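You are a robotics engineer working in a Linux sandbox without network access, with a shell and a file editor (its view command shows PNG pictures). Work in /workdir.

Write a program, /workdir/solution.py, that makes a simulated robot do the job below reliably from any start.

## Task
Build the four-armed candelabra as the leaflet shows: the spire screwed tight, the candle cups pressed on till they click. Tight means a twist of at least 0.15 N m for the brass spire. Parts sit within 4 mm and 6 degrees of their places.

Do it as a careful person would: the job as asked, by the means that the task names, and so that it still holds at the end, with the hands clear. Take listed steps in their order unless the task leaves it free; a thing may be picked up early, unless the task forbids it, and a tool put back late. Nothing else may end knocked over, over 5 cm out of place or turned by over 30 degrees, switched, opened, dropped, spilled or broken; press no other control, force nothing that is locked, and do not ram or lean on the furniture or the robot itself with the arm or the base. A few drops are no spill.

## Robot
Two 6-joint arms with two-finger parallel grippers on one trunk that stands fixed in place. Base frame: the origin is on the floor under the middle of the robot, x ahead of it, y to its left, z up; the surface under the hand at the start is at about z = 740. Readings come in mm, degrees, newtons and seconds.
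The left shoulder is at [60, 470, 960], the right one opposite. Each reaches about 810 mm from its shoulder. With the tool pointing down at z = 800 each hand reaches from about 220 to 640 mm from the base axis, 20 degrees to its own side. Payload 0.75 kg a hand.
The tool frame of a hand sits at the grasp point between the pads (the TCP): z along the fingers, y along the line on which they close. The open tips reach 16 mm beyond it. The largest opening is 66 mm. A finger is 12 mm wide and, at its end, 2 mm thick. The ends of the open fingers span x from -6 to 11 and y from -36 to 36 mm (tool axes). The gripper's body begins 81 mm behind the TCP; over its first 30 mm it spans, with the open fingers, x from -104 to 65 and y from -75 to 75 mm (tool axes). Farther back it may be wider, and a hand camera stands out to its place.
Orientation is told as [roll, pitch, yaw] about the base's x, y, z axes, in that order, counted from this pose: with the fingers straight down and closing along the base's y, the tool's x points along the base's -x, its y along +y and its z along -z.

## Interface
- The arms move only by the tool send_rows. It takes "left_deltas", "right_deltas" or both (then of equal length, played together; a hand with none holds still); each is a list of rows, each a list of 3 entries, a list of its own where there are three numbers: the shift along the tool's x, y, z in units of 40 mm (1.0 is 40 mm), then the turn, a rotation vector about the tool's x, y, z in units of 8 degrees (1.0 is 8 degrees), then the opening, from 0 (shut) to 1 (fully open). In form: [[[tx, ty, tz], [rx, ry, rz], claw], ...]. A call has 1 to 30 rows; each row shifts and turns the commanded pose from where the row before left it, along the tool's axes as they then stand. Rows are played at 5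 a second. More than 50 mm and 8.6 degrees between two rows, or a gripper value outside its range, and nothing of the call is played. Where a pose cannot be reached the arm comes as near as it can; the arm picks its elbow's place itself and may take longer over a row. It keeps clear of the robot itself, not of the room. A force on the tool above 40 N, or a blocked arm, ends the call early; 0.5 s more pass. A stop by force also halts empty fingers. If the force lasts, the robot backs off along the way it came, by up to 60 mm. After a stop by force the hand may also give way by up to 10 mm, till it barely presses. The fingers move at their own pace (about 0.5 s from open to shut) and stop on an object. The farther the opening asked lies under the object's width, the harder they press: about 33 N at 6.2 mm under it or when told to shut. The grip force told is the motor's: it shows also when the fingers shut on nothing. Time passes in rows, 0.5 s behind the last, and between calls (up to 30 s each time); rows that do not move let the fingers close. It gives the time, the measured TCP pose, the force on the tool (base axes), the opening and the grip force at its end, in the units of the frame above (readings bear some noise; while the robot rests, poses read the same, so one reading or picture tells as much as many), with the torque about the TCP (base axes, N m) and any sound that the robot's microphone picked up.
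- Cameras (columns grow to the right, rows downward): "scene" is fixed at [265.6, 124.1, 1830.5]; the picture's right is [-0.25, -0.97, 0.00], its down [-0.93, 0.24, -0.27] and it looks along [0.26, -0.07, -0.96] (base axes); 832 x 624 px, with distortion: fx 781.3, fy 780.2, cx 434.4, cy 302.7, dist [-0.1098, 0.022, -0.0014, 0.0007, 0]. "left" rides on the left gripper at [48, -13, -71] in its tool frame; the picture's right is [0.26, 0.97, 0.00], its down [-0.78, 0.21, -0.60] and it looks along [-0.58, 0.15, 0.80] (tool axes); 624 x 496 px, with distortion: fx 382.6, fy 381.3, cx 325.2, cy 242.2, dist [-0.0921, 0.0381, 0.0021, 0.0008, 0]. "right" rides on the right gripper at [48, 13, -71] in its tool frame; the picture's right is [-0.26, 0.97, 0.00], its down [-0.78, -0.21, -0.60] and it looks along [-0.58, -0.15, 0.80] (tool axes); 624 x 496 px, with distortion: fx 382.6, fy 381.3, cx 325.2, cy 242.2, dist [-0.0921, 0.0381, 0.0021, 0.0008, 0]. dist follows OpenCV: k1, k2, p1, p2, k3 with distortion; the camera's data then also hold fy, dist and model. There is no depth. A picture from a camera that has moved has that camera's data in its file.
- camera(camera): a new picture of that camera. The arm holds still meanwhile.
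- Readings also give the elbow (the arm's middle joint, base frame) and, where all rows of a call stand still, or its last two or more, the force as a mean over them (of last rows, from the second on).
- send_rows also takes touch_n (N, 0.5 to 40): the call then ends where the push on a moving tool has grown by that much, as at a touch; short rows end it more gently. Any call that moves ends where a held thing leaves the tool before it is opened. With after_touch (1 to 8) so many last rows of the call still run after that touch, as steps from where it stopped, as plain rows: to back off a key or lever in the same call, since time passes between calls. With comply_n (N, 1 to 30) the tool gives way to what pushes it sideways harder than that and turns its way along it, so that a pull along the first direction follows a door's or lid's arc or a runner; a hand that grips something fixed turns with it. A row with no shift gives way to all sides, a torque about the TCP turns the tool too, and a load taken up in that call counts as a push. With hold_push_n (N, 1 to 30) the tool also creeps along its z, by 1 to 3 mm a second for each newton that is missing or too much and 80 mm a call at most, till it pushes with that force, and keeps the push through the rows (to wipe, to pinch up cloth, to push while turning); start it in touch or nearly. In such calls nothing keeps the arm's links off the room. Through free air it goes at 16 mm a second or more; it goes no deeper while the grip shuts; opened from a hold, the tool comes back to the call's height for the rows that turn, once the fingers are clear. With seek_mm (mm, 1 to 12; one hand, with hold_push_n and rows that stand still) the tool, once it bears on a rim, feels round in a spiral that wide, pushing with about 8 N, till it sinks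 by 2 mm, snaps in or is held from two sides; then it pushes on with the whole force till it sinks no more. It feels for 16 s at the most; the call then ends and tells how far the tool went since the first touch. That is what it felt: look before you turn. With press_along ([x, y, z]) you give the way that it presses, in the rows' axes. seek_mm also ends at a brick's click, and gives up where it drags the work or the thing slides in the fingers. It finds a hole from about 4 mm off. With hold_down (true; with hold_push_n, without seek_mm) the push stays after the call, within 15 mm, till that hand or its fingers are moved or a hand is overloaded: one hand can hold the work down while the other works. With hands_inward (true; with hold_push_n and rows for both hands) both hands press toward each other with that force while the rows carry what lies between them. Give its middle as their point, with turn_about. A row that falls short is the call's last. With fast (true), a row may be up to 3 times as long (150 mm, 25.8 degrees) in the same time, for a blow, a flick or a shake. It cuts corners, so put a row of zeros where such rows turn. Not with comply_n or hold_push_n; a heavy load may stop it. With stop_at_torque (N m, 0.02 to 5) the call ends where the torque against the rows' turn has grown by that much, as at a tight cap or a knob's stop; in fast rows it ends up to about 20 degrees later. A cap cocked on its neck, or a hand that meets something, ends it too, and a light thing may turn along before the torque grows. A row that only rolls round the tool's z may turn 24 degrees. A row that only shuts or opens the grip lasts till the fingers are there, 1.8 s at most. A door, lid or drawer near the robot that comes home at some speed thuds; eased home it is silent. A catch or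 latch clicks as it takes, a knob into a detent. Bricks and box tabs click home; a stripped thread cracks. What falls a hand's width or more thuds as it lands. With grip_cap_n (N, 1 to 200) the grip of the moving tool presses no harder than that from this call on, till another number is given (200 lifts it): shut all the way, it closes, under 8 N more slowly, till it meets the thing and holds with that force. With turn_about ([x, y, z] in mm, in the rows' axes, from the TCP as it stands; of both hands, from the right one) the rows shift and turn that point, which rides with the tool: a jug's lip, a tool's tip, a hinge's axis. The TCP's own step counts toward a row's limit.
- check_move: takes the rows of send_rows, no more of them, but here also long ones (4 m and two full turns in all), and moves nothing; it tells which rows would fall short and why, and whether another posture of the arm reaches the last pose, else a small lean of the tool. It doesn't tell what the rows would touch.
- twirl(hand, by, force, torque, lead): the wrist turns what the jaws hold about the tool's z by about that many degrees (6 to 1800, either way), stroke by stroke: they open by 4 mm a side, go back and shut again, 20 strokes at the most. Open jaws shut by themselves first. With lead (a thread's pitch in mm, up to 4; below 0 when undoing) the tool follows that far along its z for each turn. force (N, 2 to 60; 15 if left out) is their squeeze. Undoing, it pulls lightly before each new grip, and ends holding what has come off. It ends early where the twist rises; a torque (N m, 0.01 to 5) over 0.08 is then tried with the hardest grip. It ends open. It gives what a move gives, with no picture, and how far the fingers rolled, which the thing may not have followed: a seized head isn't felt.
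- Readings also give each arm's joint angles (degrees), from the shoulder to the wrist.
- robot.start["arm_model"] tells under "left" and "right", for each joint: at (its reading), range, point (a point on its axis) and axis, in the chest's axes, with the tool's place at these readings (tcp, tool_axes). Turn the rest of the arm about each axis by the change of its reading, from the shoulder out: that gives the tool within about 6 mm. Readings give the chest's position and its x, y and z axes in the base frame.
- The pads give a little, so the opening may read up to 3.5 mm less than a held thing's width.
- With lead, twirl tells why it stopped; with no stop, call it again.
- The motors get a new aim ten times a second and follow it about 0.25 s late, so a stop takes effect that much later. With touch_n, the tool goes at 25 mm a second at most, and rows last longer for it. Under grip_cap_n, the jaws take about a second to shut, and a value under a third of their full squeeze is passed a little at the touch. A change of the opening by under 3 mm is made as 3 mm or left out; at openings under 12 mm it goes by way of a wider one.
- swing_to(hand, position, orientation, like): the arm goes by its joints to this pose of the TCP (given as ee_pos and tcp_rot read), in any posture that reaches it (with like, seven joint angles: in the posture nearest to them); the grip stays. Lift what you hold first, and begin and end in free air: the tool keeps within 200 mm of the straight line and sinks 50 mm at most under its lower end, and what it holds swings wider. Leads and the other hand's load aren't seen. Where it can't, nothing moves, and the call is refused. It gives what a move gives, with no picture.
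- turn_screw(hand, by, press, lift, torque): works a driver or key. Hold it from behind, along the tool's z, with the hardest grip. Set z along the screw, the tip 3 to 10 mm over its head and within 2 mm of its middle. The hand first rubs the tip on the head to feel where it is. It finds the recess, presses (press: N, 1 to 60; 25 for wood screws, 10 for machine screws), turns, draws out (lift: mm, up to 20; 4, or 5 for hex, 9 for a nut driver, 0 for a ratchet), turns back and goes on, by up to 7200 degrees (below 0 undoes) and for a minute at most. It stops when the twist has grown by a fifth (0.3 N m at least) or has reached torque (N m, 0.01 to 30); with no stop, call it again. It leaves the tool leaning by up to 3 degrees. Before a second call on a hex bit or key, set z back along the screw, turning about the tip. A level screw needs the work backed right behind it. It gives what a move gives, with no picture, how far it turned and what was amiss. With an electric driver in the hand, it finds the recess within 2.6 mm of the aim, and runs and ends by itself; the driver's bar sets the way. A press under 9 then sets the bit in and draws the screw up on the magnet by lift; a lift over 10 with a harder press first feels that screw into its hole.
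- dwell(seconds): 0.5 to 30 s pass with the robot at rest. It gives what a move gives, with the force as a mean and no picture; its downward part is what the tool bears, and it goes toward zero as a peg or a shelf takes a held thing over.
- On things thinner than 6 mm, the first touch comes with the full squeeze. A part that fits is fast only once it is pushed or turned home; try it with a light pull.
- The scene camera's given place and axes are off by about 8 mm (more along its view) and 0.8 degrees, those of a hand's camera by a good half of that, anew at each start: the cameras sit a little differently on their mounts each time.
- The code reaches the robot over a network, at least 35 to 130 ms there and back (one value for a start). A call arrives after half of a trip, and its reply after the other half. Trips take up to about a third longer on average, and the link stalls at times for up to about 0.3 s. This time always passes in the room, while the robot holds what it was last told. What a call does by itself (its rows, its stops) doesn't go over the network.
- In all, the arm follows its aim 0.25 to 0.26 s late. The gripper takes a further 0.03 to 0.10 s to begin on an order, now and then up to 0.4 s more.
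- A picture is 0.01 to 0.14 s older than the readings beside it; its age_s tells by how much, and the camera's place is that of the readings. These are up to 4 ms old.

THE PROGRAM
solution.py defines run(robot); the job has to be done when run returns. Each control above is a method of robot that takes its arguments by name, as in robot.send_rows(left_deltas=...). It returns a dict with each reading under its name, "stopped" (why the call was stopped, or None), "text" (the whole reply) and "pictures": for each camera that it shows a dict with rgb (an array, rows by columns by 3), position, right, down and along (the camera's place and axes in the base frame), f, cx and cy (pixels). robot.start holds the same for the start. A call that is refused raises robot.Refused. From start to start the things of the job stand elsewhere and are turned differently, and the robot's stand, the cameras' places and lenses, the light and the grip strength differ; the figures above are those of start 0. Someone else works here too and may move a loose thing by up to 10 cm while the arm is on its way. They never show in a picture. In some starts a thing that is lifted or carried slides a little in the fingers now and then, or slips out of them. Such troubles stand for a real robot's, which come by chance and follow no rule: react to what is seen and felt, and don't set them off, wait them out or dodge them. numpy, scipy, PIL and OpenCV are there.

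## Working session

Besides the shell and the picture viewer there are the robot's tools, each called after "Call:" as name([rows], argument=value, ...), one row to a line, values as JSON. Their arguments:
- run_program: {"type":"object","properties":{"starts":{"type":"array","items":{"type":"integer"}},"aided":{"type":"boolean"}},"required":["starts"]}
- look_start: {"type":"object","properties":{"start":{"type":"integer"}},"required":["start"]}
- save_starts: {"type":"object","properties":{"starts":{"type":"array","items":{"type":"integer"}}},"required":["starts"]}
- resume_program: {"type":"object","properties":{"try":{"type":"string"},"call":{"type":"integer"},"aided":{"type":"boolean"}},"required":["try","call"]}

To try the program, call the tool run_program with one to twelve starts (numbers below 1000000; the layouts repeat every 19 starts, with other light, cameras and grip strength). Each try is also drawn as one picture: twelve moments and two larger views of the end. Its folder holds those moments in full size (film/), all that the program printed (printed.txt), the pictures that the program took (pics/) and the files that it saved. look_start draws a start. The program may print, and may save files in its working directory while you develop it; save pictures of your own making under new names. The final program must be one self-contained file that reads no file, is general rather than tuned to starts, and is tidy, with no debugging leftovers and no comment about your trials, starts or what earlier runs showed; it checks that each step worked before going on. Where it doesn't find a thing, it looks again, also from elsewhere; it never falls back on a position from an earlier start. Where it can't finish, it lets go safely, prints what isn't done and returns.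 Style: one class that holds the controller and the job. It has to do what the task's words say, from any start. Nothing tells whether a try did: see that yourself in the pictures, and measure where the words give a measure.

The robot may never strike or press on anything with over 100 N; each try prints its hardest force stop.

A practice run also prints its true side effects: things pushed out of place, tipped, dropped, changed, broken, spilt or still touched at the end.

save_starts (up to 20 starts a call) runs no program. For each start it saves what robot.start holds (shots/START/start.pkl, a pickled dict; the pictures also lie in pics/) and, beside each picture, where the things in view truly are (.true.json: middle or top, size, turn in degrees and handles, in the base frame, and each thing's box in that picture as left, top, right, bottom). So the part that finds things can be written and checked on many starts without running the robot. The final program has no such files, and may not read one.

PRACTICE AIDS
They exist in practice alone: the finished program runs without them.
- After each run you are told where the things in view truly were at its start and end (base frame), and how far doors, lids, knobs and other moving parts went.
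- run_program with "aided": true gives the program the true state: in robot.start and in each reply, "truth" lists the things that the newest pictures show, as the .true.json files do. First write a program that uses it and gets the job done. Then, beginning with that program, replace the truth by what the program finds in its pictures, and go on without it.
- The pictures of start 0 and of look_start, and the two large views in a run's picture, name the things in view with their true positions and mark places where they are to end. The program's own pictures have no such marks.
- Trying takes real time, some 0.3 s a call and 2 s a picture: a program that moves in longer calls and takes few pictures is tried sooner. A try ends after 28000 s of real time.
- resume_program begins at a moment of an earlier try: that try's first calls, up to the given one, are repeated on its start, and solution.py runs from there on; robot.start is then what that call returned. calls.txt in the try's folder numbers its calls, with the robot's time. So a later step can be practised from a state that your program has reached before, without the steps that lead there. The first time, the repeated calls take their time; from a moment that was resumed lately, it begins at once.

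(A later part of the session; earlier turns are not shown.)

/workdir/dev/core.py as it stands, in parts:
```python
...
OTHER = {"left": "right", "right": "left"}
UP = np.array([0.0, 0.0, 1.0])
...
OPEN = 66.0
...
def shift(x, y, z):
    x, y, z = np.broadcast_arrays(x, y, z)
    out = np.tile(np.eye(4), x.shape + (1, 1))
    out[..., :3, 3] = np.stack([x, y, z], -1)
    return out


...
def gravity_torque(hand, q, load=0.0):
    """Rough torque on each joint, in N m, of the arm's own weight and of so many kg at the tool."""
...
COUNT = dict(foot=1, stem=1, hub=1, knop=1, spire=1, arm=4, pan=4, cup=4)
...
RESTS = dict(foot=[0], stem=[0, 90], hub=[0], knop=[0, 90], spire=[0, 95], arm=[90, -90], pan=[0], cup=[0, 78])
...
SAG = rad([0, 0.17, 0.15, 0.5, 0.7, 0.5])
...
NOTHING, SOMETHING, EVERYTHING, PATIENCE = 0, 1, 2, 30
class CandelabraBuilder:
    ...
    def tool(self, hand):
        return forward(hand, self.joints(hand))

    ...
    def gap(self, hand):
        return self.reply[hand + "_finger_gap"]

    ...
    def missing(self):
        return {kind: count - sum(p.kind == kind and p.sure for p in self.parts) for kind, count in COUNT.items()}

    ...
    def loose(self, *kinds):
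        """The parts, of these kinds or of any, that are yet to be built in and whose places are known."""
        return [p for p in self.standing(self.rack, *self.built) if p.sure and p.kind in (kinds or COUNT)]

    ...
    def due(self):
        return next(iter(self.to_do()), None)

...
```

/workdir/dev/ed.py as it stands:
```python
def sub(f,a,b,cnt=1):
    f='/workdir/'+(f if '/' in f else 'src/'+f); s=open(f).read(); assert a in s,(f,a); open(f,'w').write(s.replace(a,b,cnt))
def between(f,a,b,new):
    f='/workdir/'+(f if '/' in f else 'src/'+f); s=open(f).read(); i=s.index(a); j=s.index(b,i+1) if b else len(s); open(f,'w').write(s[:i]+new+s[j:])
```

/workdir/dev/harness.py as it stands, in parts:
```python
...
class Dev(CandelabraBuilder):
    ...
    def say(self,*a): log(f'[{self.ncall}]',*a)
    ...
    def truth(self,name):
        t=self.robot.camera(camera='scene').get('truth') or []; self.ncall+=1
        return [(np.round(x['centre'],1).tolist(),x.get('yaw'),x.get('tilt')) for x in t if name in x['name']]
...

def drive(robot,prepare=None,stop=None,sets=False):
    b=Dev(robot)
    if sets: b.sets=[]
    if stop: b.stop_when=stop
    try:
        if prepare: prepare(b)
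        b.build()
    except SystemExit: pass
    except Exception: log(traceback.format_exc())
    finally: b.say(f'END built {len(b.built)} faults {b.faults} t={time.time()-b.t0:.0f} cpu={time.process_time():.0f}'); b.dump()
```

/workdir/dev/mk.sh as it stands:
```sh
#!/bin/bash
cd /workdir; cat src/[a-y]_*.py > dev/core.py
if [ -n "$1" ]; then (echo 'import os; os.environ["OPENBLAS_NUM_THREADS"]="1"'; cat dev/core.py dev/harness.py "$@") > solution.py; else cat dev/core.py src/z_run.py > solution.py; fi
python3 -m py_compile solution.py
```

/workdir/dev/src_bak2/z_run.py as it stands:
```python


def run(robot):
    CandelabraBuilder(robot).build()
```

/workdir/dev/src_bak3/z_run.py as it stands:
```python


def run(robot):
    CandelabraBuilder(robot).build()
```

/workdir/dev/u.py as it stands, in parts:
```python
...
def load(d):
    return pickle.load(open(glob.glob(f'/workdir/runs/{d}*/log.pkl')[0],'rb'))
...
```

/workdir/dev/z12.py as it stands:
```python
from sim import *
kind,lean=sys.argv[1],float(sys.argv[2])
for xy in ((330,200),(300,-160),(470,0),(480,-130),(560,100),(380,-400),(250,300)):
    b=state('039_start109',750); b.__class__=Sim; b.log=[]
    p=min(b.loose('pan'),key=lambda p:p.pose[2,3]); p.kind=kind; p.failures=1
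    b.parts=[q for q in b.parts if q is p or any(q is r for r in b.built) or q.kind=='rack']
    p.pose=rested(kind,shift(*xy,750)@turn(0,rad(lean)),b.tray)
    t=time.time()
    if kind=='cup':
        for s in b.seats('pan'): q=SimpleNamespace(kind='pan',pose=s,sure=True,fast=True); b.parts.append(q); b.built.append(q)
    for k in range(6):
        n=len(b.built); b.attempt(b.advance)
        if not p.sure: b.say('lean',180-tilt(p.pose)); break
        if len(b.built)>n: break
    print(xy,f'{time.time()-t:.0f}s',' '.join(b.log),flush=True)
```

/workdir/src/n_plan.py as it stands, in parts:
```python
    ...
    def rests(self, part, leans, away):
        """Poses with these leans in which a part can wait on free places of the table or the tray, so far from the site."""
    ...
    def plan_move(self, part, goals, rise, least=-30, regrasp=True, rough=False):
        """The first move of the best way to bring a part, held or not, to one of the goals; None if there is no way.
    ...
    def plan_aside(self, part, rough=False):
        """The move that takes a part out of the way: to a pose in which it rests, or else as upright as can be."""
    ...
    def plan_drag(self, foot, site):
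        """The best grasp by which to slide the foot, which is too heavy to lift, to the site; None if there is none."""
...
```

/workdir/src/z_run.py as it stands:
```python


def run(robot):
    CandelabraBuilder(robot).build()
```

```bash
cd /workdir; cat src/f_room.py; cat src/c_sparts.py
```

```text
# ---------------------------------------------------------------- room to move

FAR, FIELD_CELL, GRAZE = 30.0, 1.5, 1.5
PEG = solid([turned([4, 0, 4, 13, 0, 13])])
STAND = [((-400, -900, 0), (193, 900, 841)), ((-400, -360, 0), (100, 360, 2000)),
         ((-50, 360, 0), (170, 580, 1000)), ((-50, -580, 0), (170, -360, 1000))]


def distance_to_shape(shape, pose, points):
    if not hasattr(shape, "field"):
        shape.corner = shape.skin[:, :3].min(0) - FAR - 2
        cells = np.rint((shape.skin[:, :3] - shape.corner) / FIELD_CELL).astype(int)
        empty = np.ones(cells.max(0) + int(FAR / FIELD_CELL) + 2, bool)
        empty[tuple(cells.T)] = False
        shape.field = np.minimum(ndimage.distance_transform_edt(empty, FIELD_CELL), FAR).astype(np.float32)
    cells = np.rint((carry(invert(pose), points) - shape.corner) / FIELD_CELL).astype(int)
    return shape.field.ravel()[np.ravel_multi_index(np.moveaxis(cells, -1, 0), shape.field.shape, mode="clip")]


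def distance_to_box(frame, low, high, points):
    local = carry(invert(frame), points)
    beyond = np.maximum(low - local, local - high)
    return norm(np.maximum(beyond, 0)) + np.minimum(beyond.max(-1), 0)


def distances(room, points):
    """How far points lie from the room's boxes, shapes and robot blocks; FAR at the most."""
    flat = points.reshape(-1, 3)
    out, (x, y, z) = np.full(len(flat), FAR), flat.T.copy()
    lowest, highest = flat.min(0, initial=np.inf), flat.max(0, initial=-np.inf)
    for low, high, measure in room:
        if (low < highest).all() and (high > lowest).all():
            near = np.flatnonzero((z < high[2]) & (z > low[2]) & (x > low[0]) & (x < high[0]) & (y > low[1]) & (y < high[1]))
            if len(near):
                out[near] = np.minimum(out[near], measure(flat[near]))
    return out.reshape(points.shape[:-1])


def obstacle(corners, measure):
    return corners.min(0) - FAR, corners.max(0) + FAR, measure


def shape_obstacle(shape, pose):
    return obstacle(carry(pose, shape.cloud[:, :3]), partial(distance_to_shape, shape, pose))


def box_obstacle(frame, low, high):
    return obstacle(carry(frame, lattice(*zip(low, high))), partial(distance_to_box, frame, np.array(low), np.array(high)))


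def block_obstacle(shape, pose):
    def measure(points):
        return (carry(invert(pose), points) @ shape.planes[:, :3].T + shape.planes[:, 3]).max(1) - 8
    return obstacle(carry(pose, shape.corners), measure)


def furniture(tray, leaflet):
    boxes = [(tray, (-900, -1500, -300), (900, 1500, -GRAZE)), (tray, (*-TRAY_HALF, -9), (*TRAY_HALF, FELT - GRAZE)),
             (leaflet @ turn(1, rad(30)), (-2, -228, -10), (150, 228, 305))] + [(np.eye(4), *box) for box in STAND]
    return [box_obstacle(*box) for box in boxes] + [shape_obstacle(PEG, tray @ shift(x, y, FELT)) for x, y, _, _ in PEGS]


def hand_probes(tip_spacing, spacing):
    """Points on the shut hand: place, how each follows the opening, and the room that it needs."""
    finger = surface(FINGERS[0])
    finger = np.vstack([thinned(finger[finger[:, 2] > -6], tip_spacing), thinned(finger[finger[:, 2] <= -6], spacing / 2)])
    body = thinned(np.vstack([surface(b) for b in GRIPPER]), spacing)
    need = np.interp(finger[:, 2], [-60, -10, 10], [6, 2.5, 0.7])
    return np.vstack([np.c_[finger * [1, side, 1], np.full(len(finger), side / 2), need] for side in (1, -1)]
                     + [np.c_[body, np.tile([0, 9], (len(body), 1))]])


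HAND_PROBES, COARSE_PROBES = hand_probes(3.5, 17), hand_probes(9, 24)
HAND_CORNERS = np.insert(np.vstack([carry(pose, b.corners) for b, pose in hand_blocks(np.eye(4), 20)]), 3, 1, axis=1)
FOREARM_PROBES = thinned(surface(FOREARM_BLOCK)[surface(FOREARM_BLOCK)[:, 0] > -220], 26)


def hand_points(tool, gap, probes=HAND_PROBES):
    return carry(tool, probes[:, :3] + np.outer(probes[:, 3], [0, gap, 0]))


def spare_room(room, hand, q, gap, probes=HAND_PROBES, load=None):
    """By how much an arm, and the points that it carries, have more room than they need, at each posture."""
    _, wrist, tool = links(hand, q)
    points = [hand_points(tool, gap, probes), carry(wrist, FOREARM_PROBES)] + ([] if load is None else [carry(tool, load)])
    need = np.r_[probes[:, 4], np.full(len(FOREARM_PROBES), 12), np.zeros(0 if load is None else len(load))]
    return (distances(room, np.concatenate(points, -2)) - need).min(-1)


# ---------------------------------------------------------------- grasps

# Where a part may be taken: a place, the width there, the fingers' headings and skews in degrees, and a merit.
EVERY_WAY, SKEWED = range(0, 360, 15), range(-75, 91, 15)
GRIP_SITES = dict(
    foot=[((0, 0, 48), 7, [0], [0], 0), ((0, 0, 60), 7, [0], [0], -0.3)],
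    stem=[((0, 0, 27), 37.4, [0], [0], 0), ((0, 0, 58), 20, [0], [0], -0.8)],
    hub=[((0, 0, 33), 24.8, [0, 22, 45, 68], [0], 0), ((0, 0, 25), 24.8, [45], [0], 0),
         ((SOCKET, 0, 17), 18.8, range(0, 360, 30), [0], -0.8)],
    knop=[((0, 0, 17), 28.6, [0], [0], 0)],
    spire=[((0, 0, 8), 22.4, [0], [0], 0), ((0, 0, 12), 22.4, [0], [0], 0), ((0, 0, 26.5), 18.6, [0], [0], -0.1)],
    arm=[((0, 0, 7), 13, EVERY_WAY, [0], 0), ((0, 0, 15), 13, EVERY_WAY, [0], 0), ((PIN, 0, 14), 13.6, EVERY_WAY, [0], -1.3)],
    pan=[((0, 0, 8.7), 48.2, [0], [0], 0)],
    cup=[((0, 0, 21), 25, [0], [0], 0), ((0, 0, 29), 25, [0], [0], 0), ((0, 0, 3), 17.6, [0], [0], -0.8)])
# Grasps that are only good enough to fetch a part from an awkward place.
ROUGH_SITES = dict(
    foot=[], pan=[((x, 0, 8.7), 48, [0], [0], 0) for x in (-3.5, 3.5)], hub=[((0, 0, 20), 40, [0, 45], [90], 0)],
    stem=[((0, 0, z), width, [0], SKEWED[2:9], 0) for z, width in ((24, 38), (32, 38), (57, 24))],
    knop=[((0, 0, 17), 34, [0], SKEWED, 0)],
    spire=[((0, 0, z), width, [0], SKEWED[1:10], 0) for z, width in ((5, 24), (9, 24), (26, 19), (38, 8))],
    arm=[((x, 0, z), width, [75, 90, 105, 255, 270, 285], [skew, -skew], merit) for x, z, width, skew, merit in (
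        (0, -12, 8, 0, 0), (0, 20, 13, 0, 0), (PIN, 12, 14, 0, 0), (PIN, 33, 7, 0, -0.5), (31, 4.5, 7, 25, -0.5),
        (17, 18, 7, 90, -0.5), (52, -15, 7, 90, -0.5))],
    cup=[((0, 0, z), width, [0], SKEWED, 0) for z, width in ((5, 20), (19, 38), (23, 32), (28, 32))])
PAD_MIDDLE, LENSES = 3.0, np.array([[48.0, -13, -71], [48, 13, -71]])


def pinch(points, tool, opening):
    """Where fingers that close from this opening meet the points: the width, its middle and both contact patches."""
    x, y, z = carry(invert(tool), points).T
    low, high, slant = (np.interp(z, FINGER_SLICES[::-1, 0], FINGER_SLICES[::-1, i]) for i in (1, 2, 3))
    between = (z < 15.5) & (x > low) & (x < high) & (np.abs(y) - slant < opening / 2)
    if not between.any():
        return 0, 0, []
    x, y, z, slant = x[between], y[between], z[between], slant[between]
    ends = [np.max(side * y - slant) for side in (1, -1)]
    return sum(ends), (ends[0] - ends[1]) / 2, [np.c_[x, z][side * y - slant > end - 0.6] for side, end in zip((1, -1), ends)]


@cache
def grasps(kind, rough=False):
    """The ways to hold a part: the tool's pose on it, the width, the opening beforehand, a merit and a leeway."""
    shape, found = SHAPES[kind], []
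    points, back = thinned(shape.skin, 1.3)[:, :3], shift(0, 0, -np.arange(0, 40, 8.0))
    depths, offside, spares = ([8, 12, 14.5], 0.4, [12, 7]) if rough else ([2, 6, 9, 12], 0, [16, 11, 8])
    for place, width, headings, skews, merit in GRIP_SITES[kind] * (kind != "arm" or not rough) + ROUGH_SITES[kind] * rough:
        near = points[norm(points - place) < 50]
        for heading, skew, tilt, depth in lattice(headings, skews, range(0, 170, 10), depths):
            for roll in (0, 180):
                tool = shift(*place) @ turn(2, rad(heading)) @ turn(0, rad(skew)) @ turn(1, rad(180 + tilt)) @ turn(2, rad(roll))
                tool = tool @ shift(-PAD_MIDDLE * (kind != "spire" or tilt > 0), 0, -depth)
                gap, middle, patches = pinch(near, tool, width + 12)
                if abs(middle) > 0.7 + 10 * offside or not 0.9 * width - 1 - 20 * offside < gap < width + 7:
                    continue
                tool, contact = tool @ shift(0, middle * rough, 0), np.vstack(patches)
                askew, outermost = norm(patches[0].mean(0) - patches[1].mean(0)), max(p[:, 1].mean() for p in patches)
                if askew > max(3, offside * gap) or not -14 < outermost < 13 + 2 * rough:
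                    continue
                for opening in np.minimum(gap + np.array(spares), OPEN):
                    if distance_to_shape(shape, np.eye(4), hand_points(tool @ back, opening, COARSE_PROBES)).min() > 2.2:
                        shallow = np.interp(outermost, [-14, -4, 6, 9, 12, 15], [0.5, 0, 0, 0.25, 1.2, 2.5])
                        firm = 0.1 * min(norm(contact.std(0)), 4) - 3 * rough * askew / gap
                        blinding = np.interp(distance_to_shape(shape, np.eye(4), carry(tool, LENSES)).min(), [20, FAR], [1.5, 0])
                        found.append((tool, gap, opening, merit + firm - shallow - blinding + (opening - gap) / 25, 2.0 * rough))
                        break
    return found


def grasp_table(found):
    return SimpleNamespace(**dict(zip(("tools", "widths", "openings", "merits", "leeways"), map(np.array, zip(*found)))))


def symmetries(kind):
    return turn(2, np.arange(0, 2 * np.pi - 1e-6, 2 * np.pi / (SHAPES[kind].folds or 36)))


def nearest_like(kind, pose, other):
    """Among the poses at which a part looks as at this one, the nearest to the other."""
    folds, between = SHAPES[kind].folds, invert(pose) @ other
    angle = np.arctan2(between[1, 0] - between[0, 1], between[0, 0] + between[1, 1])
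    return pose @ turn(2, np.round(angle * folds / (2 * np.pi)) * 2 * np.pi / folds if folds else angle)


# The leans, in degrees, at which a part rests on a flat top.
RESTS = dict(foot=[0], stem=[0, 90], hub=[0], knop=[0, 90], spire=[0, 95], arm=[90, -90], pan=[0], cup=[0, 78])
WAITING_PLACES = [(290, 120), (290, -170), (330, 290), (330, -300), (470, 0)]
MASS = dict(foot=0.6, stem=0.3, hub=0.35, knop=0.12, spire=0.08, arm=0.09, pan=0.05, cup=0.06)
STROKE, TIGHT, THREAD, PITCH, SPIRE_OPENING = rad(160), 0.15, 6.0, 1.0, 38.0
HOVER, LIFT, REGRASP, MOUTH_RANGE, PECK, PUSHING_GAP = 48.0, 40.0, 2.0, 48.0, 6.0, 13.0
EASY_REACH, UNDER_ARMS = 640.0, 92.0
JOINT_LEVERS = np.array([600.0, 600.0, 450.0, 200.0, 220.0, 120.0])


def is_far(part):
    return min(norm(part.pose[:3, 3] - shoulder(hand)) for hand in HANDS) > EASY_REACH


def remoteness(kind, pose):
    """How far a pose is from the shoulder on whose side of the tray parts of this kind mostly lie."""
    return norm(pose[:3, 3] - shoulder("left" if kind == "arm" else "right"))


# How high a part stays before it is screwed or pressed home.
PROUD = dict(spire=THREAD, cup=7.0)
# How each part sits on its host, and how far it slides on.
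SEATS = dict(stem=("foot", shift(0, 0, 34)[None], 152), hub=("foot", shift(0, 0, 100)[None], 86),
             knop=("foot", shift(0, 0, 140)[None], 46), spire=("foot", shift(0, 0, 174)[None], 12),
             arm=("hub", QUARTERS @ shift(SOCKET, 0, 26.7), TENON), pan=("arm", shift(PIN, 0, 24.6)[None], 20.8),
             cup=("arm", shift(PIN, 0, 34.6)[None], 10.8))
SOCKET, PIN, TENON = 29.0, 72.0, 22.0
QUARTERS = turn(2, np.arange(4) * np.pi / 2)
TRAY_HALF, FELT, RIM = np.array([120.3, 360.3]), 12.0, 7.2
RACK_PLACE, RACK_HOLES, DROOP = shift(-10, 250, 46), (-75, -25, 25, 75), rad(2)
PEGS = [(85, -140 - 60 * i, 3, 12) for i in range(4)] + [(95, 90, 3, 12), (90, 150, 4, 12), (75, 235, 4, 14), (80, 320, 4, 14)] \
    + [(x, y, 6, 15) for x in (-80, 5) for y in (-190, -280)]


def make_tray():
    (x, y), pegs = TRAY_HALF, [turned([r, 0, r, h, 0, h], (x, y, FELT)) for x, y, r, h in PEGS]
    rims = [bar((x - RIM, -y, 0), (x, y, FELT), 2), bar((-x, y - RIM, 0), (x, y, FELT), 2)]
    return solid(rims + [moved(rim, QUARTERS[2]) for rim in rims] + pegs + [moved(SHAPES["rack"], RACK_PLACE)])


def make_shapes():
    def hole(x, y, z, half):
        return turned([half + 1, z, half, z, half, z - 1], (x, y, 0), square=True)

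    socket = [turned([0, 0, 9.4, 0, 9.4, 26.7, 0, 26.7], (SOCKET, 0, 0)), hole(SOCKET, 0, 26.7, 4.2), bar((12, -3, 6), (20.5, 3, 22.5))]
    return dict(
        rack=solid([bar((-12, -95, -32), (12, 95, 0), 1.2)] + [hole(0, y, 0, 4.4) for y in RACK_HOLES], folds=2),
        foot=solid([turned([0, 0, 62.5, 0, 62.5, 6, 61.5, 8.5, 55, 11, 45, 18, 28, 25, 15.5, 29.5, 15.3, 34, 0, 34]),
                    turned([3.5, 34, 3.5, 164, 2.4, 171], square=True), turned([3, 169, 3, 186, 0, 186])], folds=4, rod=True),
        stem=solid([turned([5, 1, 5, 0, 14, 0, 14.3, 3, 10.8, 5.8, 10.1, 9.7, 15.3, 15, 18, 21.3, 18.7, 27.7, 17, 34.8, 12.9, 45.8,
                            9.8, 55, 9.8, 59, 12.6, 63.5, 13.4, 66, 5, 66, 5, 65])], folds=0),
        hub=solid([turned([0, 0, 12.4, 0, 12.4, 40, 0, 40]), hole(0, 0, 40, 3.7)]
                  + [moved(piece, quarter) for quarter in QUARTERS for piece in socket], folds=4),
        knop=solid([turned([4.9, 1, 4.9, 0, 12, 0, 12, 3, 9.7, 5.5, 13.2, 12, 14.3, 17, 13.2, 22, 9.7, 28.5, 12, 31, 12, 34,
                            4.9, 34, 4.9, 33])], folds=0),
        spire=solid([turned([3.4, 1, 3.4, 0, 11.2, 0, 11.2, 14, 6.3, 19.7, 9.3, 26.3, 8.5, 29, 4.2, 36, 2.9, 46, 0.7, 58, 0, 58])],
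                    folds=0),
        arm=solid([turned([0, -22, 3.1, -22, 4, -20.5, 4, 0], square=True),
                   turned([0, 0, 7, 0, 7, 3.5, 6.5, 5.5, 6.5, 20.4, 4.4, 25, 1.5, 27.7, 0, 27.7]),
                   tube([6, 14.8, 16, 18.1, 25, 14.1, 30.1, 6.6, 33.9, -2, 41.2, -11.6, 52, -15, 62.4, -11.2, 69.5, -3.7, 72, 4.7], 3.5),
                   turned([3.5, 4.7, 6.7, 9, 6.8, 20, 9.4, 24, 9.4, 24.6, 3.5, 24.6, 3.5, 42, 1.3, 45.4, 0, 45.4], (PIN, 0, 0))],
                  folds=1),
        pan=solid([turned([4.3, 1, 4.3, 0, 10, 0, 18, 3, 24.1, 8.5, 24.1, 9, 18, 5, 7.9, 3, 7.9, 10, 4.3, 10, 4.3, 9])], folds=0),
        cup=solid([turned([4.5, 1, 4.5, 0, 8.8, 0, 8.8, 3.6, 6.9, 7, 7.6, 12.2, 12.4, 16.5, 12.7, 33.3, 15.6, 37.3, 15.6, 38, 11.6, 38,
                           10.3, 33, 10, 19, 0, 19])], folds=0))
```

```bash
cd /workdir; cat src/m_ctl.py; cat dev/sim.py
```

```text
# ---------------------------------------------------------------- the controller and the job

PARK = rad([0, -20, 100, 0, 80, 0])
SURVEY = rad([[21, -6, 103, 10, 92, 12], [-16, -18, 131, 78, 62, 68], [-8, 9, 90, 64, 40, 105],
              [10, 42, 39, 42, 84, 101], [43, 23, 74, 23, 40, 59], [35, 43, 29, -21, 81, -92],
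              [44, 32, 49, -44, 104, -92], [76, 18, 84, -64, 77, -117], [65, 0, 114, -74, 86, -46]])
# Per arm: joint offsets, wrist backlash, then the camera's shift and turn on its mount.
ARM_SPREAD = np.r_[rad([2, 1.5, 1.5, 3, 2, 2, 0.15, 0.15]), [5.0] * 3, rad([0.4] * 3)]
SCENE_SPREAD = np.r_[[12.0] * 3, rad([1.0] * 3)]
# A joint rests off its command by sag (per N m of load) and, against its motion, by friction.
SAG = rad([0, 0.17, 0.15, 0.5, 0.7, 0.5])
COMPLIANCE = rad([0.72, 0.3, 0.28, 1.0, 1.2, 3.0])
FRICTION, LOAD_FRICTION = rad([0.26, 0.10, 0.13, 0.08, 0.08, 0.15]), rad([0, 0.096, 0.096, 0, 0, 0])
# How far a held part may be from where it is thought to be, along and about the tool's axes.
GRIP_SPREAD = np.array([2, 0.5, 2, 0.04, 0.12, 0.04])
# How much is in doubt about where things are, and how many steps may pass without a part being built in.
NOTHING, SOMETHING, EVERYTHING, PATIENCE = 0, 1, 2, 30


class CandelabraBuilder:
    """Controls the two arms and builds the candelabra.

    A step that does not work out raises RuntimeError; build then goes on from the state in which it has left things."""

    def __init__(self, robot):
        self.robot, self.reply = robot, robot.start
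        self.arms = {}
        for hand in HANDS:
            q = read_joints(self.reply, hand)
            mount = invert(read_pose(self.reply, hand)) @ told_camera_pose(robot.start["pictures"][hand])
            self.arms[hand] = SimpleNamespace(
                q=q, command=q - SAG * gravity_torque(hand, q), mount=mount, errors=np.zeros(len(ARM_SPREAD)),
                lag=np.zeros((2, 6)), usual_lag=np.zeros((2, 6)), rows=np.inf, opening=OPEN, held=None, grip=None, load=0.0)
        self.scene_errors = np.zeros(6)
        self.casts, self.sample_views = dict.fromkeys(HANDS + ("scene",), (0.0, 0.0)), {}
        self.tray = self.leaflet = self.rack = self.site = self.pending = None
        self.furniture, self.parts, self.built = [], [], []
        self.doubt, self.patience, self.faults = NOTHING, PATIENCE, []
        self.chance = np.random.default_rng(0)

    # ------------------------------------------------------------ readings

    def call(self, control, **arguments):
        self.reply = getattr(self.robot, control)(**arguments)
        self.listen(self.reply)
        for hand, arm in self.arms.items():
            arm.q = read_joints(self.reply, hand)
        return self.reply

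    def listen(self, reply):
        """A click tells that the cup in the hand has gone home."""
        for arm in self.arms.values():
            if arm.held and arm.held.kind == "cup" and any(sound in str(reply.get("heard")) for sound in ("snap", "click")):
                arm.held.fast = True
        return reply

    def joint_error(self, hand, q, errors=None):
        """By how much the links lie off the motors' angles q."""
        errors = self.arms[hand].errors if errors is None else errors
        play = np.tanh(gravity_torque(hand, q) / 0.05) * np.r_[0, 0, 0, errors[6:8], 0]
        return errors[:6] + play

    def joints(self, hand):
        return self.arms[hand].q + self.joint_error(hand, self.arms[hand].q)

    def tool(self, hand):
        return forward(hand, self.joints(hand))

    def mount(self, hand, errors=None):
        arm = self.arms[hand]
        return nudged(arm.mount, (arm.errors if errors is None else errors)[8:])

    def gap(self, hand):
        return self.reply[hand + "_finger_gap"]

    def snap(self, camera):
        """A new picture with its calibrated camera."""
        picture = self.listen(self.robot.camera(camera=camera))["pictures"][camera]
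        lens = np.array([[picture["f"], 0, picture["cx"]], [0, picture["fy"], picture["cy"]], [0, 0, 1.0]])
        told = told_camera_pose(picture)
        if camera in HANDS:
            arm = self.arms[camera]
            crept = inverse(camera, told @ invert(arm.mount))
            arm.q = crept if np.abs(crept - arm.q).max() < rad(2) else arm.q
        view = SimpleNamespace(camera=camera, rgb=picture["rgb"], lens=lens, dist=np.array(picture["dist"], float), told=told,
                               motors={h: self.arms[h].q for h in HANDS}, gaps={h: self.gap(h) for h in HANDS}, maps=[])
        self.sample_views[camera] = view
        return self.locate(view)

    def locate(self, view):
        view.joints = {h: q + self.joint_error(h, q) for h, q in view.motors.items()}
        view.tools = {h: forward(h, q) for h, q in view.joints.items()}
        view.pose = (nudged(view.told, self.scene_errors) if view.camera == "scene"
                     else view.tools[view.camera] @ self.mount(view.camera))
        view.cast = self.casts[view.camera]
        view.blocks = [b for h in HANDS for b in arm_blocks(h, view.joints[h], view.gaps[h])[:2 if h == view.camera else 8]]
        return view

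    # ------------------------------------------------------------ motion

    def rest_error(self, hand, q, rising):
        """Where joints come to rest, from their command, after rising or falling to q."""
        torque, lag = gravity_torque(hand, q, self.arms[hand].load), self.arms[hand].lag
        friction = FRICTION + LOAD_FRICTION * np.abs(torque)
        return SAG * torque + np.where(rising, lag[1] - friction, lag[0] + friction)

    def rows_to(self, hand, commands):
        """Rows that take the commanded pose through these joint commands."""
        arm, rows = self.arms[hand], []
        for goal in commands:
            start, whole = arm.command, step_between(forward(hand, arm.command), forward(hand, goal))
            pieces = int(max(norm(whole[:3]) / 46, norm(whole[3:]) / rad(8.2))) + 1
            poses = forward(hand, np.linspace(start, goal, pieces + 1))
            for a, b in zip(poses, poses[1:]):
                step = step_between(np.eye(4), invert(a) @ b)
                rows.append([(step[:3] / 40).tolist(), (step[3:] / rad(8)).tolist(), arm.opening / OPEN])
            arm.command = goal
        return rows

    def play(self, hand, rows, **options):
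        """Plays rows; tells why, if they end early. The command is then taken anew from where the arm stands."""
        arm = self.arms[hand]
        arm.rows += len(rows)
        for first in range(0, len(rows), 30):
            reply = self.call("send_rows", **{hand + "_deltas": rows[first:first + 30]}, **options)
            stopped = reply["stopped"] or "out of reach" in reply["text"] and "a row fell short"
            if stopped:
                arm.command = arm.q - SAG * gravity_torque(hand, arm.q, arm.load)
                arm.rows = self.arms[OTHER[hand]].rows = np.inf
                return stopped
        return None

    def anchor(self, hand):
        """Makes the robot's commanded pose the one reckoned here again, after a stop or after many rows."""
        arm = self.arms[hand]
        if arm.rows > 80 and not arm.held and np.minimum(arm.command - JOINT_MIN, JOINT_MAX - arm.command).min() > rad(8):
            tool = forward(hand, arm.command)
            angles = Rotation.from_matrix(tool[:3, :3] @ FINGERS_DOWN).as_euler("xyz", degrees=True)
            with suppress(self.robot.Refused):
                reply = self.call("swing_to", hand=hand, position=tool[:3, 3].tolist(), orientation=angles.tolist(),
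                                  like=np.insert(np.degrees(arm.command), 2, 0).tolist())
                arm.rows = np.inf if reply["stopped"] else 0

    def follow(self, hand, path, free=True, opening=None):
        """Takes the links through these joint angles, each joint led by its friction, and the fingers then to the opening."""
        arm = self.arms[hand]
        path = np.atleast_2d(path)
        path = path - self.joint_error(hand, path)
        at, error, commands = arm.q, arm.q - arm.command, []
        driven, rising = np.zeros(6, bool), np.zeros(6, bool)
        far = np.abs(path - arm.q).max(0) > rad(6)
        arm.lag = np.where(far, arm.usual_lag, arm.lag)
        for q in path:
            moves = np.abs(q - at) > rad([0.015, 0.015, 0.02, 0.05, 0.04, 0.12])
            rising, driven = np.where(moves, q > at, rising), driven | moves
            error, at = np.where(driven, self.rest_error(hand, q, rising), error), np.where(moves, q, at)
            commands.append(at - error)
        rows = self.rows_to(hand, commands)
        arm.opening = opening or arm.opening
        stopped = self.play(hand, rows + self.rows_to(hand, commands[-1:] * 2))
        if free and not stopped:
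            surprise = np.where(driven, np.clip(arm.q - at, -rad(0.8), rad(0.8)), 0)
            side = (rising.astype(int), np.arange(6))
            arm.lag[side] += 0.5 * surprise
            arm.usual_lag[side] += 0.3 * far * (arm.lag[side] - arm.usual_lag[side])
        return stopped

    def glide(self, hand, goal, pace=12.0, free=True, sway=0.0):
        """Moves the tool along a straight line by pace mm a row; with sway, in a level spiral that wide round the line."""
        start = self.tool(hand)
        step = step_between(start, goal)
        count = int(max(norm(step[:3]) / pace, norm(step[3:]) / rad(5))) + 1
        shares = np.linspace(0, 1, count + 1)[1:]
        reach, angle = sway * np.sin(np.pi * shares**1.3), rad(40) * np.arange(count) + self.chance.uniform(0, 2 * np.pi)
        path = inverse(hand, shift(reach * np.cos(angle), reach * np.sin(angle), 0) @ [nudged(start, step * s) for s in shares])
        if not np.isfinite(path).all() or np.abs(np.diff(path, axis=0, prepend=[self.joints(hand)])).max() > 0.6:
            raise RuntimeError("a straight move is out of reach")
        return self.follow(hand, path, free)

    def relax(self, hand):
        """Takes the strain off the joints, so that the arm neither creeps nor springs away."""
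        arm = self.arms[hand]
        neutral = (self.rest_error(hand, arm.q, True) + self.rest_error(hand, arm.q, False)) / 2
        self.play(hand, self.rows_to(hand, [arm.q - neutral]))

    def push(self, hand, tool, force):
        """Sets the command so far beyond this pose of the tool that the fingertips press there with this force (N, base axes)."""
        q = inverse(hand, tool)
        q -= self.joint_error(hand, q)
        torque = jacobian(hand, q)[:3].T @ force / 1000
        rising, falling = self.rest_error(hand, q, True), self.rest_error(hand, q, False)
        command = q - (rising + falling + (rising - falling) * np.tanh(torque / 0.3)) / 2 + COMPLIANCE * torque
        return self.play(hand, self.rows_to(hand, [*np.linspace(self.arms[hand].command, command, 4)[1:], command, command]))

    def roll(self, hand, angle, pace=23.0, **options):
        """Rolls the tool round its z till the last joint has this angle, by pace degrees a row."""
        arm = self.arms[hand]
        change = np.degrees(angle - SIDE[hand] * arm.command[5])
        count = int(abs(change) / pace) + 1
        arm.command = np.r_[arm.command[:5], SIDE[hand] * angle]
        rows = [[[0, 0, 0], [0, 0, by / 8], arm.opening / OPEN] for by in [change / count] * count + [0, 0]]
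        return self.play(hand, rows, **options)

    def settle(self, hand, goal, within=1.0, tries=3):
        """Corrects the tool till it is that near to the goal; returns how near it came."""
        for attempt in range(tries + 1):
            step = step_between(self.tool(hand), goal)
            miss = max(norm(step[:3]), 40 * norm(step[3:]))
            if miss < within or attempt == tries or self.glide(hand, goal):
                return miss

    def sweep(self, hand, corners):
        """Goes by the joints through these postures, easing in and out. An empty hand opens at the end."""
        self.anchor(hand)
        route = np.vstack([self.joints(hand), corners])
        fine = np.concatenate([np.linspace(a, b, 40, endpoint=False) for a, b in zip(route, route[1:])] + [route[-1:]])
        poses = forward(hand, fine)
        steps = np.array([step_between(a, b) for a, b in zip(poses, poses[1:])])
        cost = np.max([norm(steps[:, :3]) / 42, norm(steps[:, 3:]) / rad(7.8),
                       np.abs(np.diff(fine, axis=0)).max(1) / rad(9)], 0)
        along = np.r_[0, np.cumsum(cost + 1e-9)]
        ease = min(0.45, along[-1] / 3)
        marks = np.r_[np.linspace(ease, along[-1] - ease, int(along[-1] - 2 * ease) + 2), along[-1]]
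        path = np.column_stack([np.interp(marks, along, fine[:, j]) for j in range(6)])
        return self.follow(hand, path, opening=None if self.arms[hand].held else OPEN)

    # ------------------------------------------------------------ calibration

    def calibrate(self, views):
        """Finds the joints' offsets and the cameras' true places from marks that the views share. Returns the marks."""
        size = len(ARM_SPREAD)
        share = {"left": slice(0, size), "right": slice(size, 2 * size), "scene": slice(2 * size, None)}

        def camera_at(view, errors):
            if view.camera == "scene":
                return nudged(view.told, errors)
            hand, q = view.camera, view.motors[view.camera]
            return forward(hand, q + self.joint_error(hand, q, errors)) @ self.mount(hand, errors)

        found, marks = adjust_bundle(views, lambda errors: np.array([camera_at(v, errors[share[v.camera]]) for v in views]),
                                     np.r_[ARM_SPREAD, ARM_SPREAD, SCENE_SPREAD])
        for hand in HANDS:
            self.arms[hand].errors = found[share[hand]]
        self.scene_errors = found[share["scene"]]
        self.casts = {camera: colour_cast([v for v in views if v.camera == camera]) for camera in share}
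        for view in views:
            self.locate(view)
        return marks
from ps import *
import sys
class Sim(CandelabraBuilder):
    def say(self,*a): self.log.append(' '.join(str(x) for x in a))
    def take(self,part,move,plan):
        a=self.arms[move.hand]; a.grip=invert(move.grasp); a.width,a.release,a.firm,a.held=move.width,move.opening,move.firm,part; part.hand=move.hand
        pin=part.kind=='arm' and norm(invert(a.grip)[:2,3])>40
        self.say(f'{part.kind}:{move.hand[0]}{move.score:.1f}'+('' if move.firm else '(rough)')+'P'*int(pin)); return move.hand
    def lift(self,h): self.arms[h].held.pose=shift(0,0,LIFT)@self.arms[h].held.pose
    def set_down(self,h,pose):
        p=self.arms[h].held; p.pose=pose; self.arms[h].held=None; self.say(f'>({pose[0,3]:.0f},{pose[1,3]:.0f}{"U" if p.kind=="arm" and pose[2,2]>.99 else ""})')
    def install(self,h,goal,slide):
        p=self.arms[h].held; p.pose=goal; p.fast=True; self.arms[h].held=None; self.built.append(p); self.say('|')
    def shove(self,part,h,tool,slide):
        self.say('SHOVE',part.kind,h[0],slide.round(),tilt(tool)); part.pose=rested(part.kind,shift(*slide*(1-15/norm(slide)))@part.pose,self.tray); part.failures+=1
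        if self.arms[h].held: self.arms[h].held.pose=shift(*slide)@shift(0,0,HOVER)@tool@self.arms[h].grip; self.say('RAKED')
    def travel(self,*a): pass
    def grip(self,*a): pass
    def inspect(self,*a): return 0
    def take_stock(self):
        self.say('STOCK'); self.doubt=0
        for p in self.parts: p.sure=True
    def park(self,h): return True
    def attempt(self,step,*a):
        try: step(*a)
        except RuntimeError as t: self.say('TROUBLE',t)
    def stand_foot(self):
        foot=self.loose('foot')[0]; r=self.rng; foot.pose=shift(*r.uniform(-8,8,2),0)@self.site@turn(2,rad(r.uniform(-8,8))); self.built.append(foot)
        for p in self.loose():
            if norm(carry(p.pose,SHAPES[p.kind].cloud[:,:3])[:,:2]-self.site[:2,3]).min()<105: self.say('clear',p.kind); p.pose=self.rests(p,RESTS[p.kind],180)[0]
def make(n):
    b=fresh(n,Sim); b.log=[]; b.pending=None; b.patience=PATIENCE; b.rng=np.random.default_rng(n)
    for p in b.parts[1:]: p.fast=p.kind not in PROUD; p.hand=None
    return b
if __name__=='__main__':
  for n in map(int,sys.argv[1:]):
    t=time.time(); b=make(n+19); b.build(); print(n,f'{time.time()-t:.0f}s',' '.join(b.log),flush=True)
```

```bash
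cd /workdir; grep -H "slipped out" runs/03[3-9]*/log.txt | cut -c1-220; cat dev/slips.py | head -40
```

```text
runs/033_start21/log.txt:[630] TROUBLE the pan has slipped out | advance deliver install put_on travel go moved lose
runs/033_start21/log.txt:[812] TROUBLE the pan has slipped out | advance deliver put_aside set_down set_down moved lose
runs/033_start21/log.txt:[887] TROUBLE the pan has slipped out | advance fetch free_up lift moved lose
runs/033_start25/log.txt:[673] TROUBLE the pan has slipped out | advance fetch lift moved lose
runs/033_start31/log.txt:[748] TROUBLE the arm has slipped out | advance fetch lift moved lose
runs/033_start31/log.txt:[1016] TROUBLE the cup has slipped out | advance deliver install put_on travel go moved lose
runs/033_start31/log.txt:[1121] TROUBLE the cup has slipped out | advance deliver install put_on travel go moved lose
runs/034_start24/log.txt:[384] TROUBLE the spire has slipped out | advance fetch lift moved lose
runs/035_start39/log.txt:[646] TROUBLE the arm has slipped out | advance deliver set_down set_down put_on travel go moved lose
runs/035_start40/log.txt:[457] TROUBLE the arm has slipped out | advance fetch lift moved lose
runs/035_start40/log.txt:[574] TROUBLE the arm has slipped out | advance fetch lift moved lose
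runs/035_start49/log.txt:[287] TROUBLE the arm has slipped out | advance fetch free_up rake_nearer shove shove moved lose
runs/035_start51/log.txt:[214] TROUBLE the spire has slipped out | advance fetch lift moved lose
runs/036_start64/log.txt:[635] TROUBLE the pan has slipped out | advance deliver install put_on drive_home slide_on slide_on moved lose
runs/037_start82/log.txt:[76] TROUBLE the stem has slipped out | advance fetch lift moved
runs/038_start88/log.txt:[211] TROUBLE the knop has slipped out | advance deliver install put_on travel go moved
runs/038_start92/log.txt:[851] TROUBLE the pan has slipped out | advance fetch lift moved
runs/039_start100/log.txt:[281] TROUBLE the spire has slipped out | advance deliver set_down set_down travel go moved
runs/039_start100/log.txt:[1118] TROUBLE the cup has slipped out | advance deliver set_down set_down travel go moved
runs/039_start101/log.txt:[718] TROUBLE the pan has slipped out | advance deliver install put_on drive_home slide_on slide_on moved
runs/039_start109/log.txt:[730] TROUBLE the pan has slipped out | advance deliver install put_on enter enter moved
runs/039_start113/log.txt:[115] TROUBLE the stem has slipped out | advance deliver install put_on travel go moved
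runs/039_start113/log.txt:[330] TROUBLE the spire has slipped out | advance deliver install put_on travel go moved
runs/039_start113/log.txt:[411] TROUBLE the spire has slipped out | advance deliver set_down set_down travel go moved
runs/039_start97/log.txt:[613] TROUBLE the arm has slipped out | advance fetch lift moved
from u import *
import re
for f in sorted(glob.glob('/workdir/runs/0[23]*/log.txt')):
    for l in open(f):
        if 'slipped out' in l:
            n=int(l[1:l.index(']')]); d=f[:-8]
            try: L=pickle.load(open(d+'/log.pkl','rb'))
            except Exception as e: print(d,'no log'); continue
            c=[x for x in L['calls'] if x[0]<=n][-3:]
            print(d[-14:],l.strip()[:110],[(round(x[3]['left_finger_gap'],1),round(x[3]['right_finger_gap'],1)) for x in c])
```

```bash
cd /workdir/dev; cat > e50.py <<'EOF'
from ed import *
between('n_plan.py','    def plan_aside(self','    def plan_drag(self','''    def plan_aside(self, part, rough=False):
        """The move that takes a part out of the way: to a pose in which it rests, or else as upright as can be."""
        for lean in (None, 25, 50, 70, 90, 110, 130, 150):
            poses = self.rests(part, [lean, -lean] if lean else RESTS[part.kind], 180)
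            for height in (0, 15) if lean else (0,):
                move = self.plan_move(part, shift(0, 0, height) @ poses, None, regrasp=False, rough=rough)
                if move:
                    return SimpleNamespace(**vars(move), steady=not lean)
        return None

''')
EOF
cat ed.py; python e50.py; grep -n "def plan_aside" -A14 ../src/n_plan.py; bash mk.sh; (python z12.py pan 180 > z12a.txt 2>&1 &) ; python z12.py cup 180; sleep 20; cat z12a.txt
```

```text
def sub(f,a,b,cnt=1):
    f='/workdir/'+(f if '/' in f else 'src/'+f); s=open(f).read(); assert a in s,(f,a); open(f,'w').write(s.replace(a,b,cnt))
def between(f,a,b,new):
    f='/workdir/'+(f if '/' in f else 'src/'+f); s=open(f).read(); i=s.index(a); j=s.index(b,i+1) if b else len(s); open(f,'w').write(s[:i]+new+s[j:])
152:    def plan_aside(self, part, rough=False):
153-        """The move that takes a part out of the way: to a pose in which it rests, or else as upright as can be."""
154-        for lean in (None, 25, 50, 70, 90, 110, 130, 150):
155-            poses = self.rests(part, [lean, -lean] if lean else RESTS[part.kind], 180)
156-            for height in (0, 15) if lean else (0,):
157-                move = self.plan_move(part, shift(0, 0, height) @ poses, None, regrasp=False, rough=rough)
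158-                if move:
159-                    return SimpleNamespace(**vars(move), steady=not lean)
160-        return None
161-
162-    def plan_drag(self, foot, site):
163-        """The best grasp by which to slide the foot, which is too heavy to lift, to the site; None if there is none."""
164-        room, grips, end = self.room(foot), self.choice_of(foot, grasps("foot")), nearest_like("foot", site, foot.pose)
165-        way = np.array([nudged(foot.pose, share * step_between(foot.pose, end)) for share in np.linspace(0, 1, 6)])
166-        tables = [self.options(hand, "foot", way, grips, 10) for hand in HANDS]
(330, 200) 5s cup:l-3.9 >(344,296) cup:l1.1 |
(300, -160) 9s cup:r-3.7 >(344,-316) cup:r0.4 |
(470, 0) 10s cup:r-3.7 >(344,-316) cup:r0.4 |
(480, -130) 10s cup:r-3.7 >(344,-316) cup:r0.4 |
(560, 100) 4s cup:l-4.5 >(344,296) cup:l1.1 |
(380, -400) 9s cup:r-3.7 >(344,-316) cup:r0.4 |
(250, 300) 4s cup:l-3.6 >(344,296) cup:l1.1 |
(330, 200) 10s pan:l-2.1(rough) >(339,284) lean 90
(300, -160) 10s pan:r-2.0(rough) >(529,-5) lean 90
```

```bash
cd /workdir/dev; sleep 45; cat z12a.txt; grep -h "STOP" ../runs/039_start113/log.txt | head -5; sed -i 's/def drive(robot,prepare=None,stop=None,sets=False):/def drive(robot,prepare=None,stop=None,sets=False,cls=None):/; s/    b=Dev(robot)/    b=(cls or Dev)(robot)/' harness.py
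cat > stress.py <<'EOF'

class Stress(Dev):
    """Opens the fingers now and then, to practise getting parts back."""
    CHANCE=dict(foot=0,stem=.2,hub=.2,knop=.3,spire=.25,arm=.12,pan=.35,cup=.3)
    when=phase=None
    def __init__(s,robot):
        super().__init__(robot); s.luck=np.random.default_rng(int(abs(robot.start['left_ee_pos'][0]*1000+robot.start['right_ee_pos'][2]*10))); s.drops=0
    def close_on(s,part,move):
        super().close_on(part,move)
        s.when=s.luck.choice(['lift','travel','enter','slide'],p=[.2,.5,.2,.1]) if s.luck.random()<s.CHANCE[part.kind] and not getattr(part,'dropped',0) and part is not s.pending else None
    def during(s,name,f,*a,**k):
        old,s.phase=s.phase,name
        try: return f(*a,**k)
        finally: s.phase=old
    def lift(s,*a): return s.during('lift',super().lift,*a)
    def travel(s,*a): return s.during('travel',super().travel,*a)
    def enter(s,*a): return s.during('enter',super().enter,*a)
    def slide_on(s,*a): return s.during('slide',super().slide_on,*a)
    def play(s,hand,rows,**o):
        arm=s.arms[hand]
        if not(arm.held and s.when and s.when==s.phase and len(rows)>2): return super().play(hand,rows,**o)
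        s.when=None; k=int(s.luck.integers(len(rows)//2 if s.phase=='lift' else 1,len(rows))); wide=min(1,(s.gap(hand)+7)/OPEN); part=arm.held; part.dropped=1
        rows=rows[:k]+[[a,b,wide] for a,b,_ in rows[k:k+1]]+[[[0,0,0],[0,0,0],c] for c in (wide,wide,wide,0,0,0,0)]
        super().play(hand,rows); arm.command=arm.q-SAG*gravity_torque(hand,arm.q,arm.load); arm.rows=s.arms[OTHER[hand]].rows=np.inf
        s.drops+=1; s.say('DROP',part.kind,s.phase,(s.tool(hand)@arm.grip)[:3,3].round(),f'gap {s.gap(hand):.1f} t={s.reply["time_s"]:.0f}'); s.last=part.kind
        return 'the held thing has left the tool' if s.gap(hand)<.6*arm.width-2 else None
    last=None
    def survey(s):
        v=super().survey(); s.tell(); return v
    def look_around(s,place):
        v=super().look_around(place); s.tell(); return v
    def tell(s):
        if s.last: s.say('  TRUTH',s.last,s.truth(dict(arm='arm').get(s.last,s.last)))
    def advance(s):
        if s.patience<=10 and s.due():
            kind=s.due(); s.say('GIVE UP',kind); s.gave_up=getattr(s,'gave_up',0)+1
            if kind in('foot','stem','hub') or s.gave_up>3: raise SystemExit
            COUNT[kind]-=1
            if kind=='arm': COUNT['pan']-=1; COUNT['cup']-=1
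            for p in s.loose(kind): p.failures=7
            s.patience=PATIENCE; return
        super().advance()
def run(robot): drive(robot,stop=lambda b:b.troubles>=40 or b.reply['time_s']>5200,cls=Stress)
EOF
bash mk.sh dev/stress.py; python - <<'EOF'
import json,glob
f=sorted(glob.glob('/workdir/shots/*/pics/*scene*.true.json'))[0]
d=json.load(open(f)); print([ (x['name'],list(x.keys())) for x in (d if isinstance(d,list) else d['things'])][:30])
EOF
```

```text
(330, 200) 10s pan:l-2.1(rough) >(339,284) lean 90
(300, -160) 10s pan:r-2.0(rough) >(529,-5) lean 90
(470, 0) 84s pan:r-1.8(rough) >(294,-204) lean 90
(480, -130) 15s pan:r-2.0(rough) >(529,-5) lean 70
[115]    STOP send_rows stopped in row 5 (left hand): the held thing left the tool; the commanded pose is now the measured one
[330]    STOP send_rows stopped in row 7 (left hand): the held thing left the tool; the commanded pose is now the measured one
[411]    STOP send_rows stopped in row 6 (left hand): the held thing left the tool; the commanded pose is now the measured one
[700]    STOP send_rows stopped in row 3 (left hand): the torque grew by the amount asked; the commanded pose is now the measured one
[('candelabra foot', ['name', 'centre', 'size', 'yaw', 'tilt', 'foot_top_z', 'box']), ('baluster stem', ['name', 'centre', 'size', 'yaw', 'tilt', 'foot_top_z', 'box']), ('four-way hub', ['name', 'centre', 'size', 'yaw', 'tilt', 'foot_top_z', 'box']), ('copper knop', ['name', 'centre', 'size', 'yaw', 'tilt', 'foot_top_z', 'box']), ('scroll arm', ['name', 'centre', 'size', 'yaw', 'tilt', 'foot_top_z', 'box']), ('drip pan', ['name', 'centre', 'size', 'yaw', 'tilt', 'foot_top_z', 'box']), ('scroll arm', ['name', 'centre', 'size', 'yaw', 'tilt', 'foot_top_z', 'box']), ('drip pan', ['name', 'centre', 'size',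 'yaw', 'tilt', 'foot_top_z', 'box']), ('scroll arm', ['name', 'centre', 'size', 'yaw', 'tilt', 'foot_top_z', 'box']), ('drip pan', ['name', 'centre', 'size', 'yaw', 'tilt', 'foot_top_z', 'box']), ('scroll arm', ['name', 'centre', 'size', 'yaw', 'tilt', 'foot_top_z', 'box']), ('drip pan', ['name', 'centre', 'size', 'yaw', 'tilt', 'foot_top_z', 'box']), ('brass spire', ['name', 'centre', 'size', 'yaw', 'tilt', 'foot_top_z', 'box']), ('candle cup', ['name', 'centre', 'size', 'yaw', 'tilt', 'foot_top_z', 'box']), ('candle cup', ['name', 'centre', 'size', 'yaw', 'tilt', 'foot_top_z', 'box']), ('candle cup', ['name', 'centre', 'size', 'yaw', 'tilt', 'foot_top_z', 'box'])]
```

```bash
cd /workdir/dev; python - <<'EOF'
from ed import *
sub('dev/stress.py','    last=None\n','    last=None\n    def missing(s): return {k:max(0,c) for k,c in super().missing().items()}\n')
EOF
cat z12a.txt; pkill -f z12.py; bash mk.sh dev/stress.py
```

```text
(330, 200) 10s pan:l-2.1(rough) >(339,284) lean 90
(300, -160) 10s pan:r-2.0(rough) >(529,-5) lean 90
(470, 0) 84s pan:r-1.8(rough) >(294,-204) lean 90
(480, -130) 15s pan:r-2.0(rough) >(529,-5) lean 70
```

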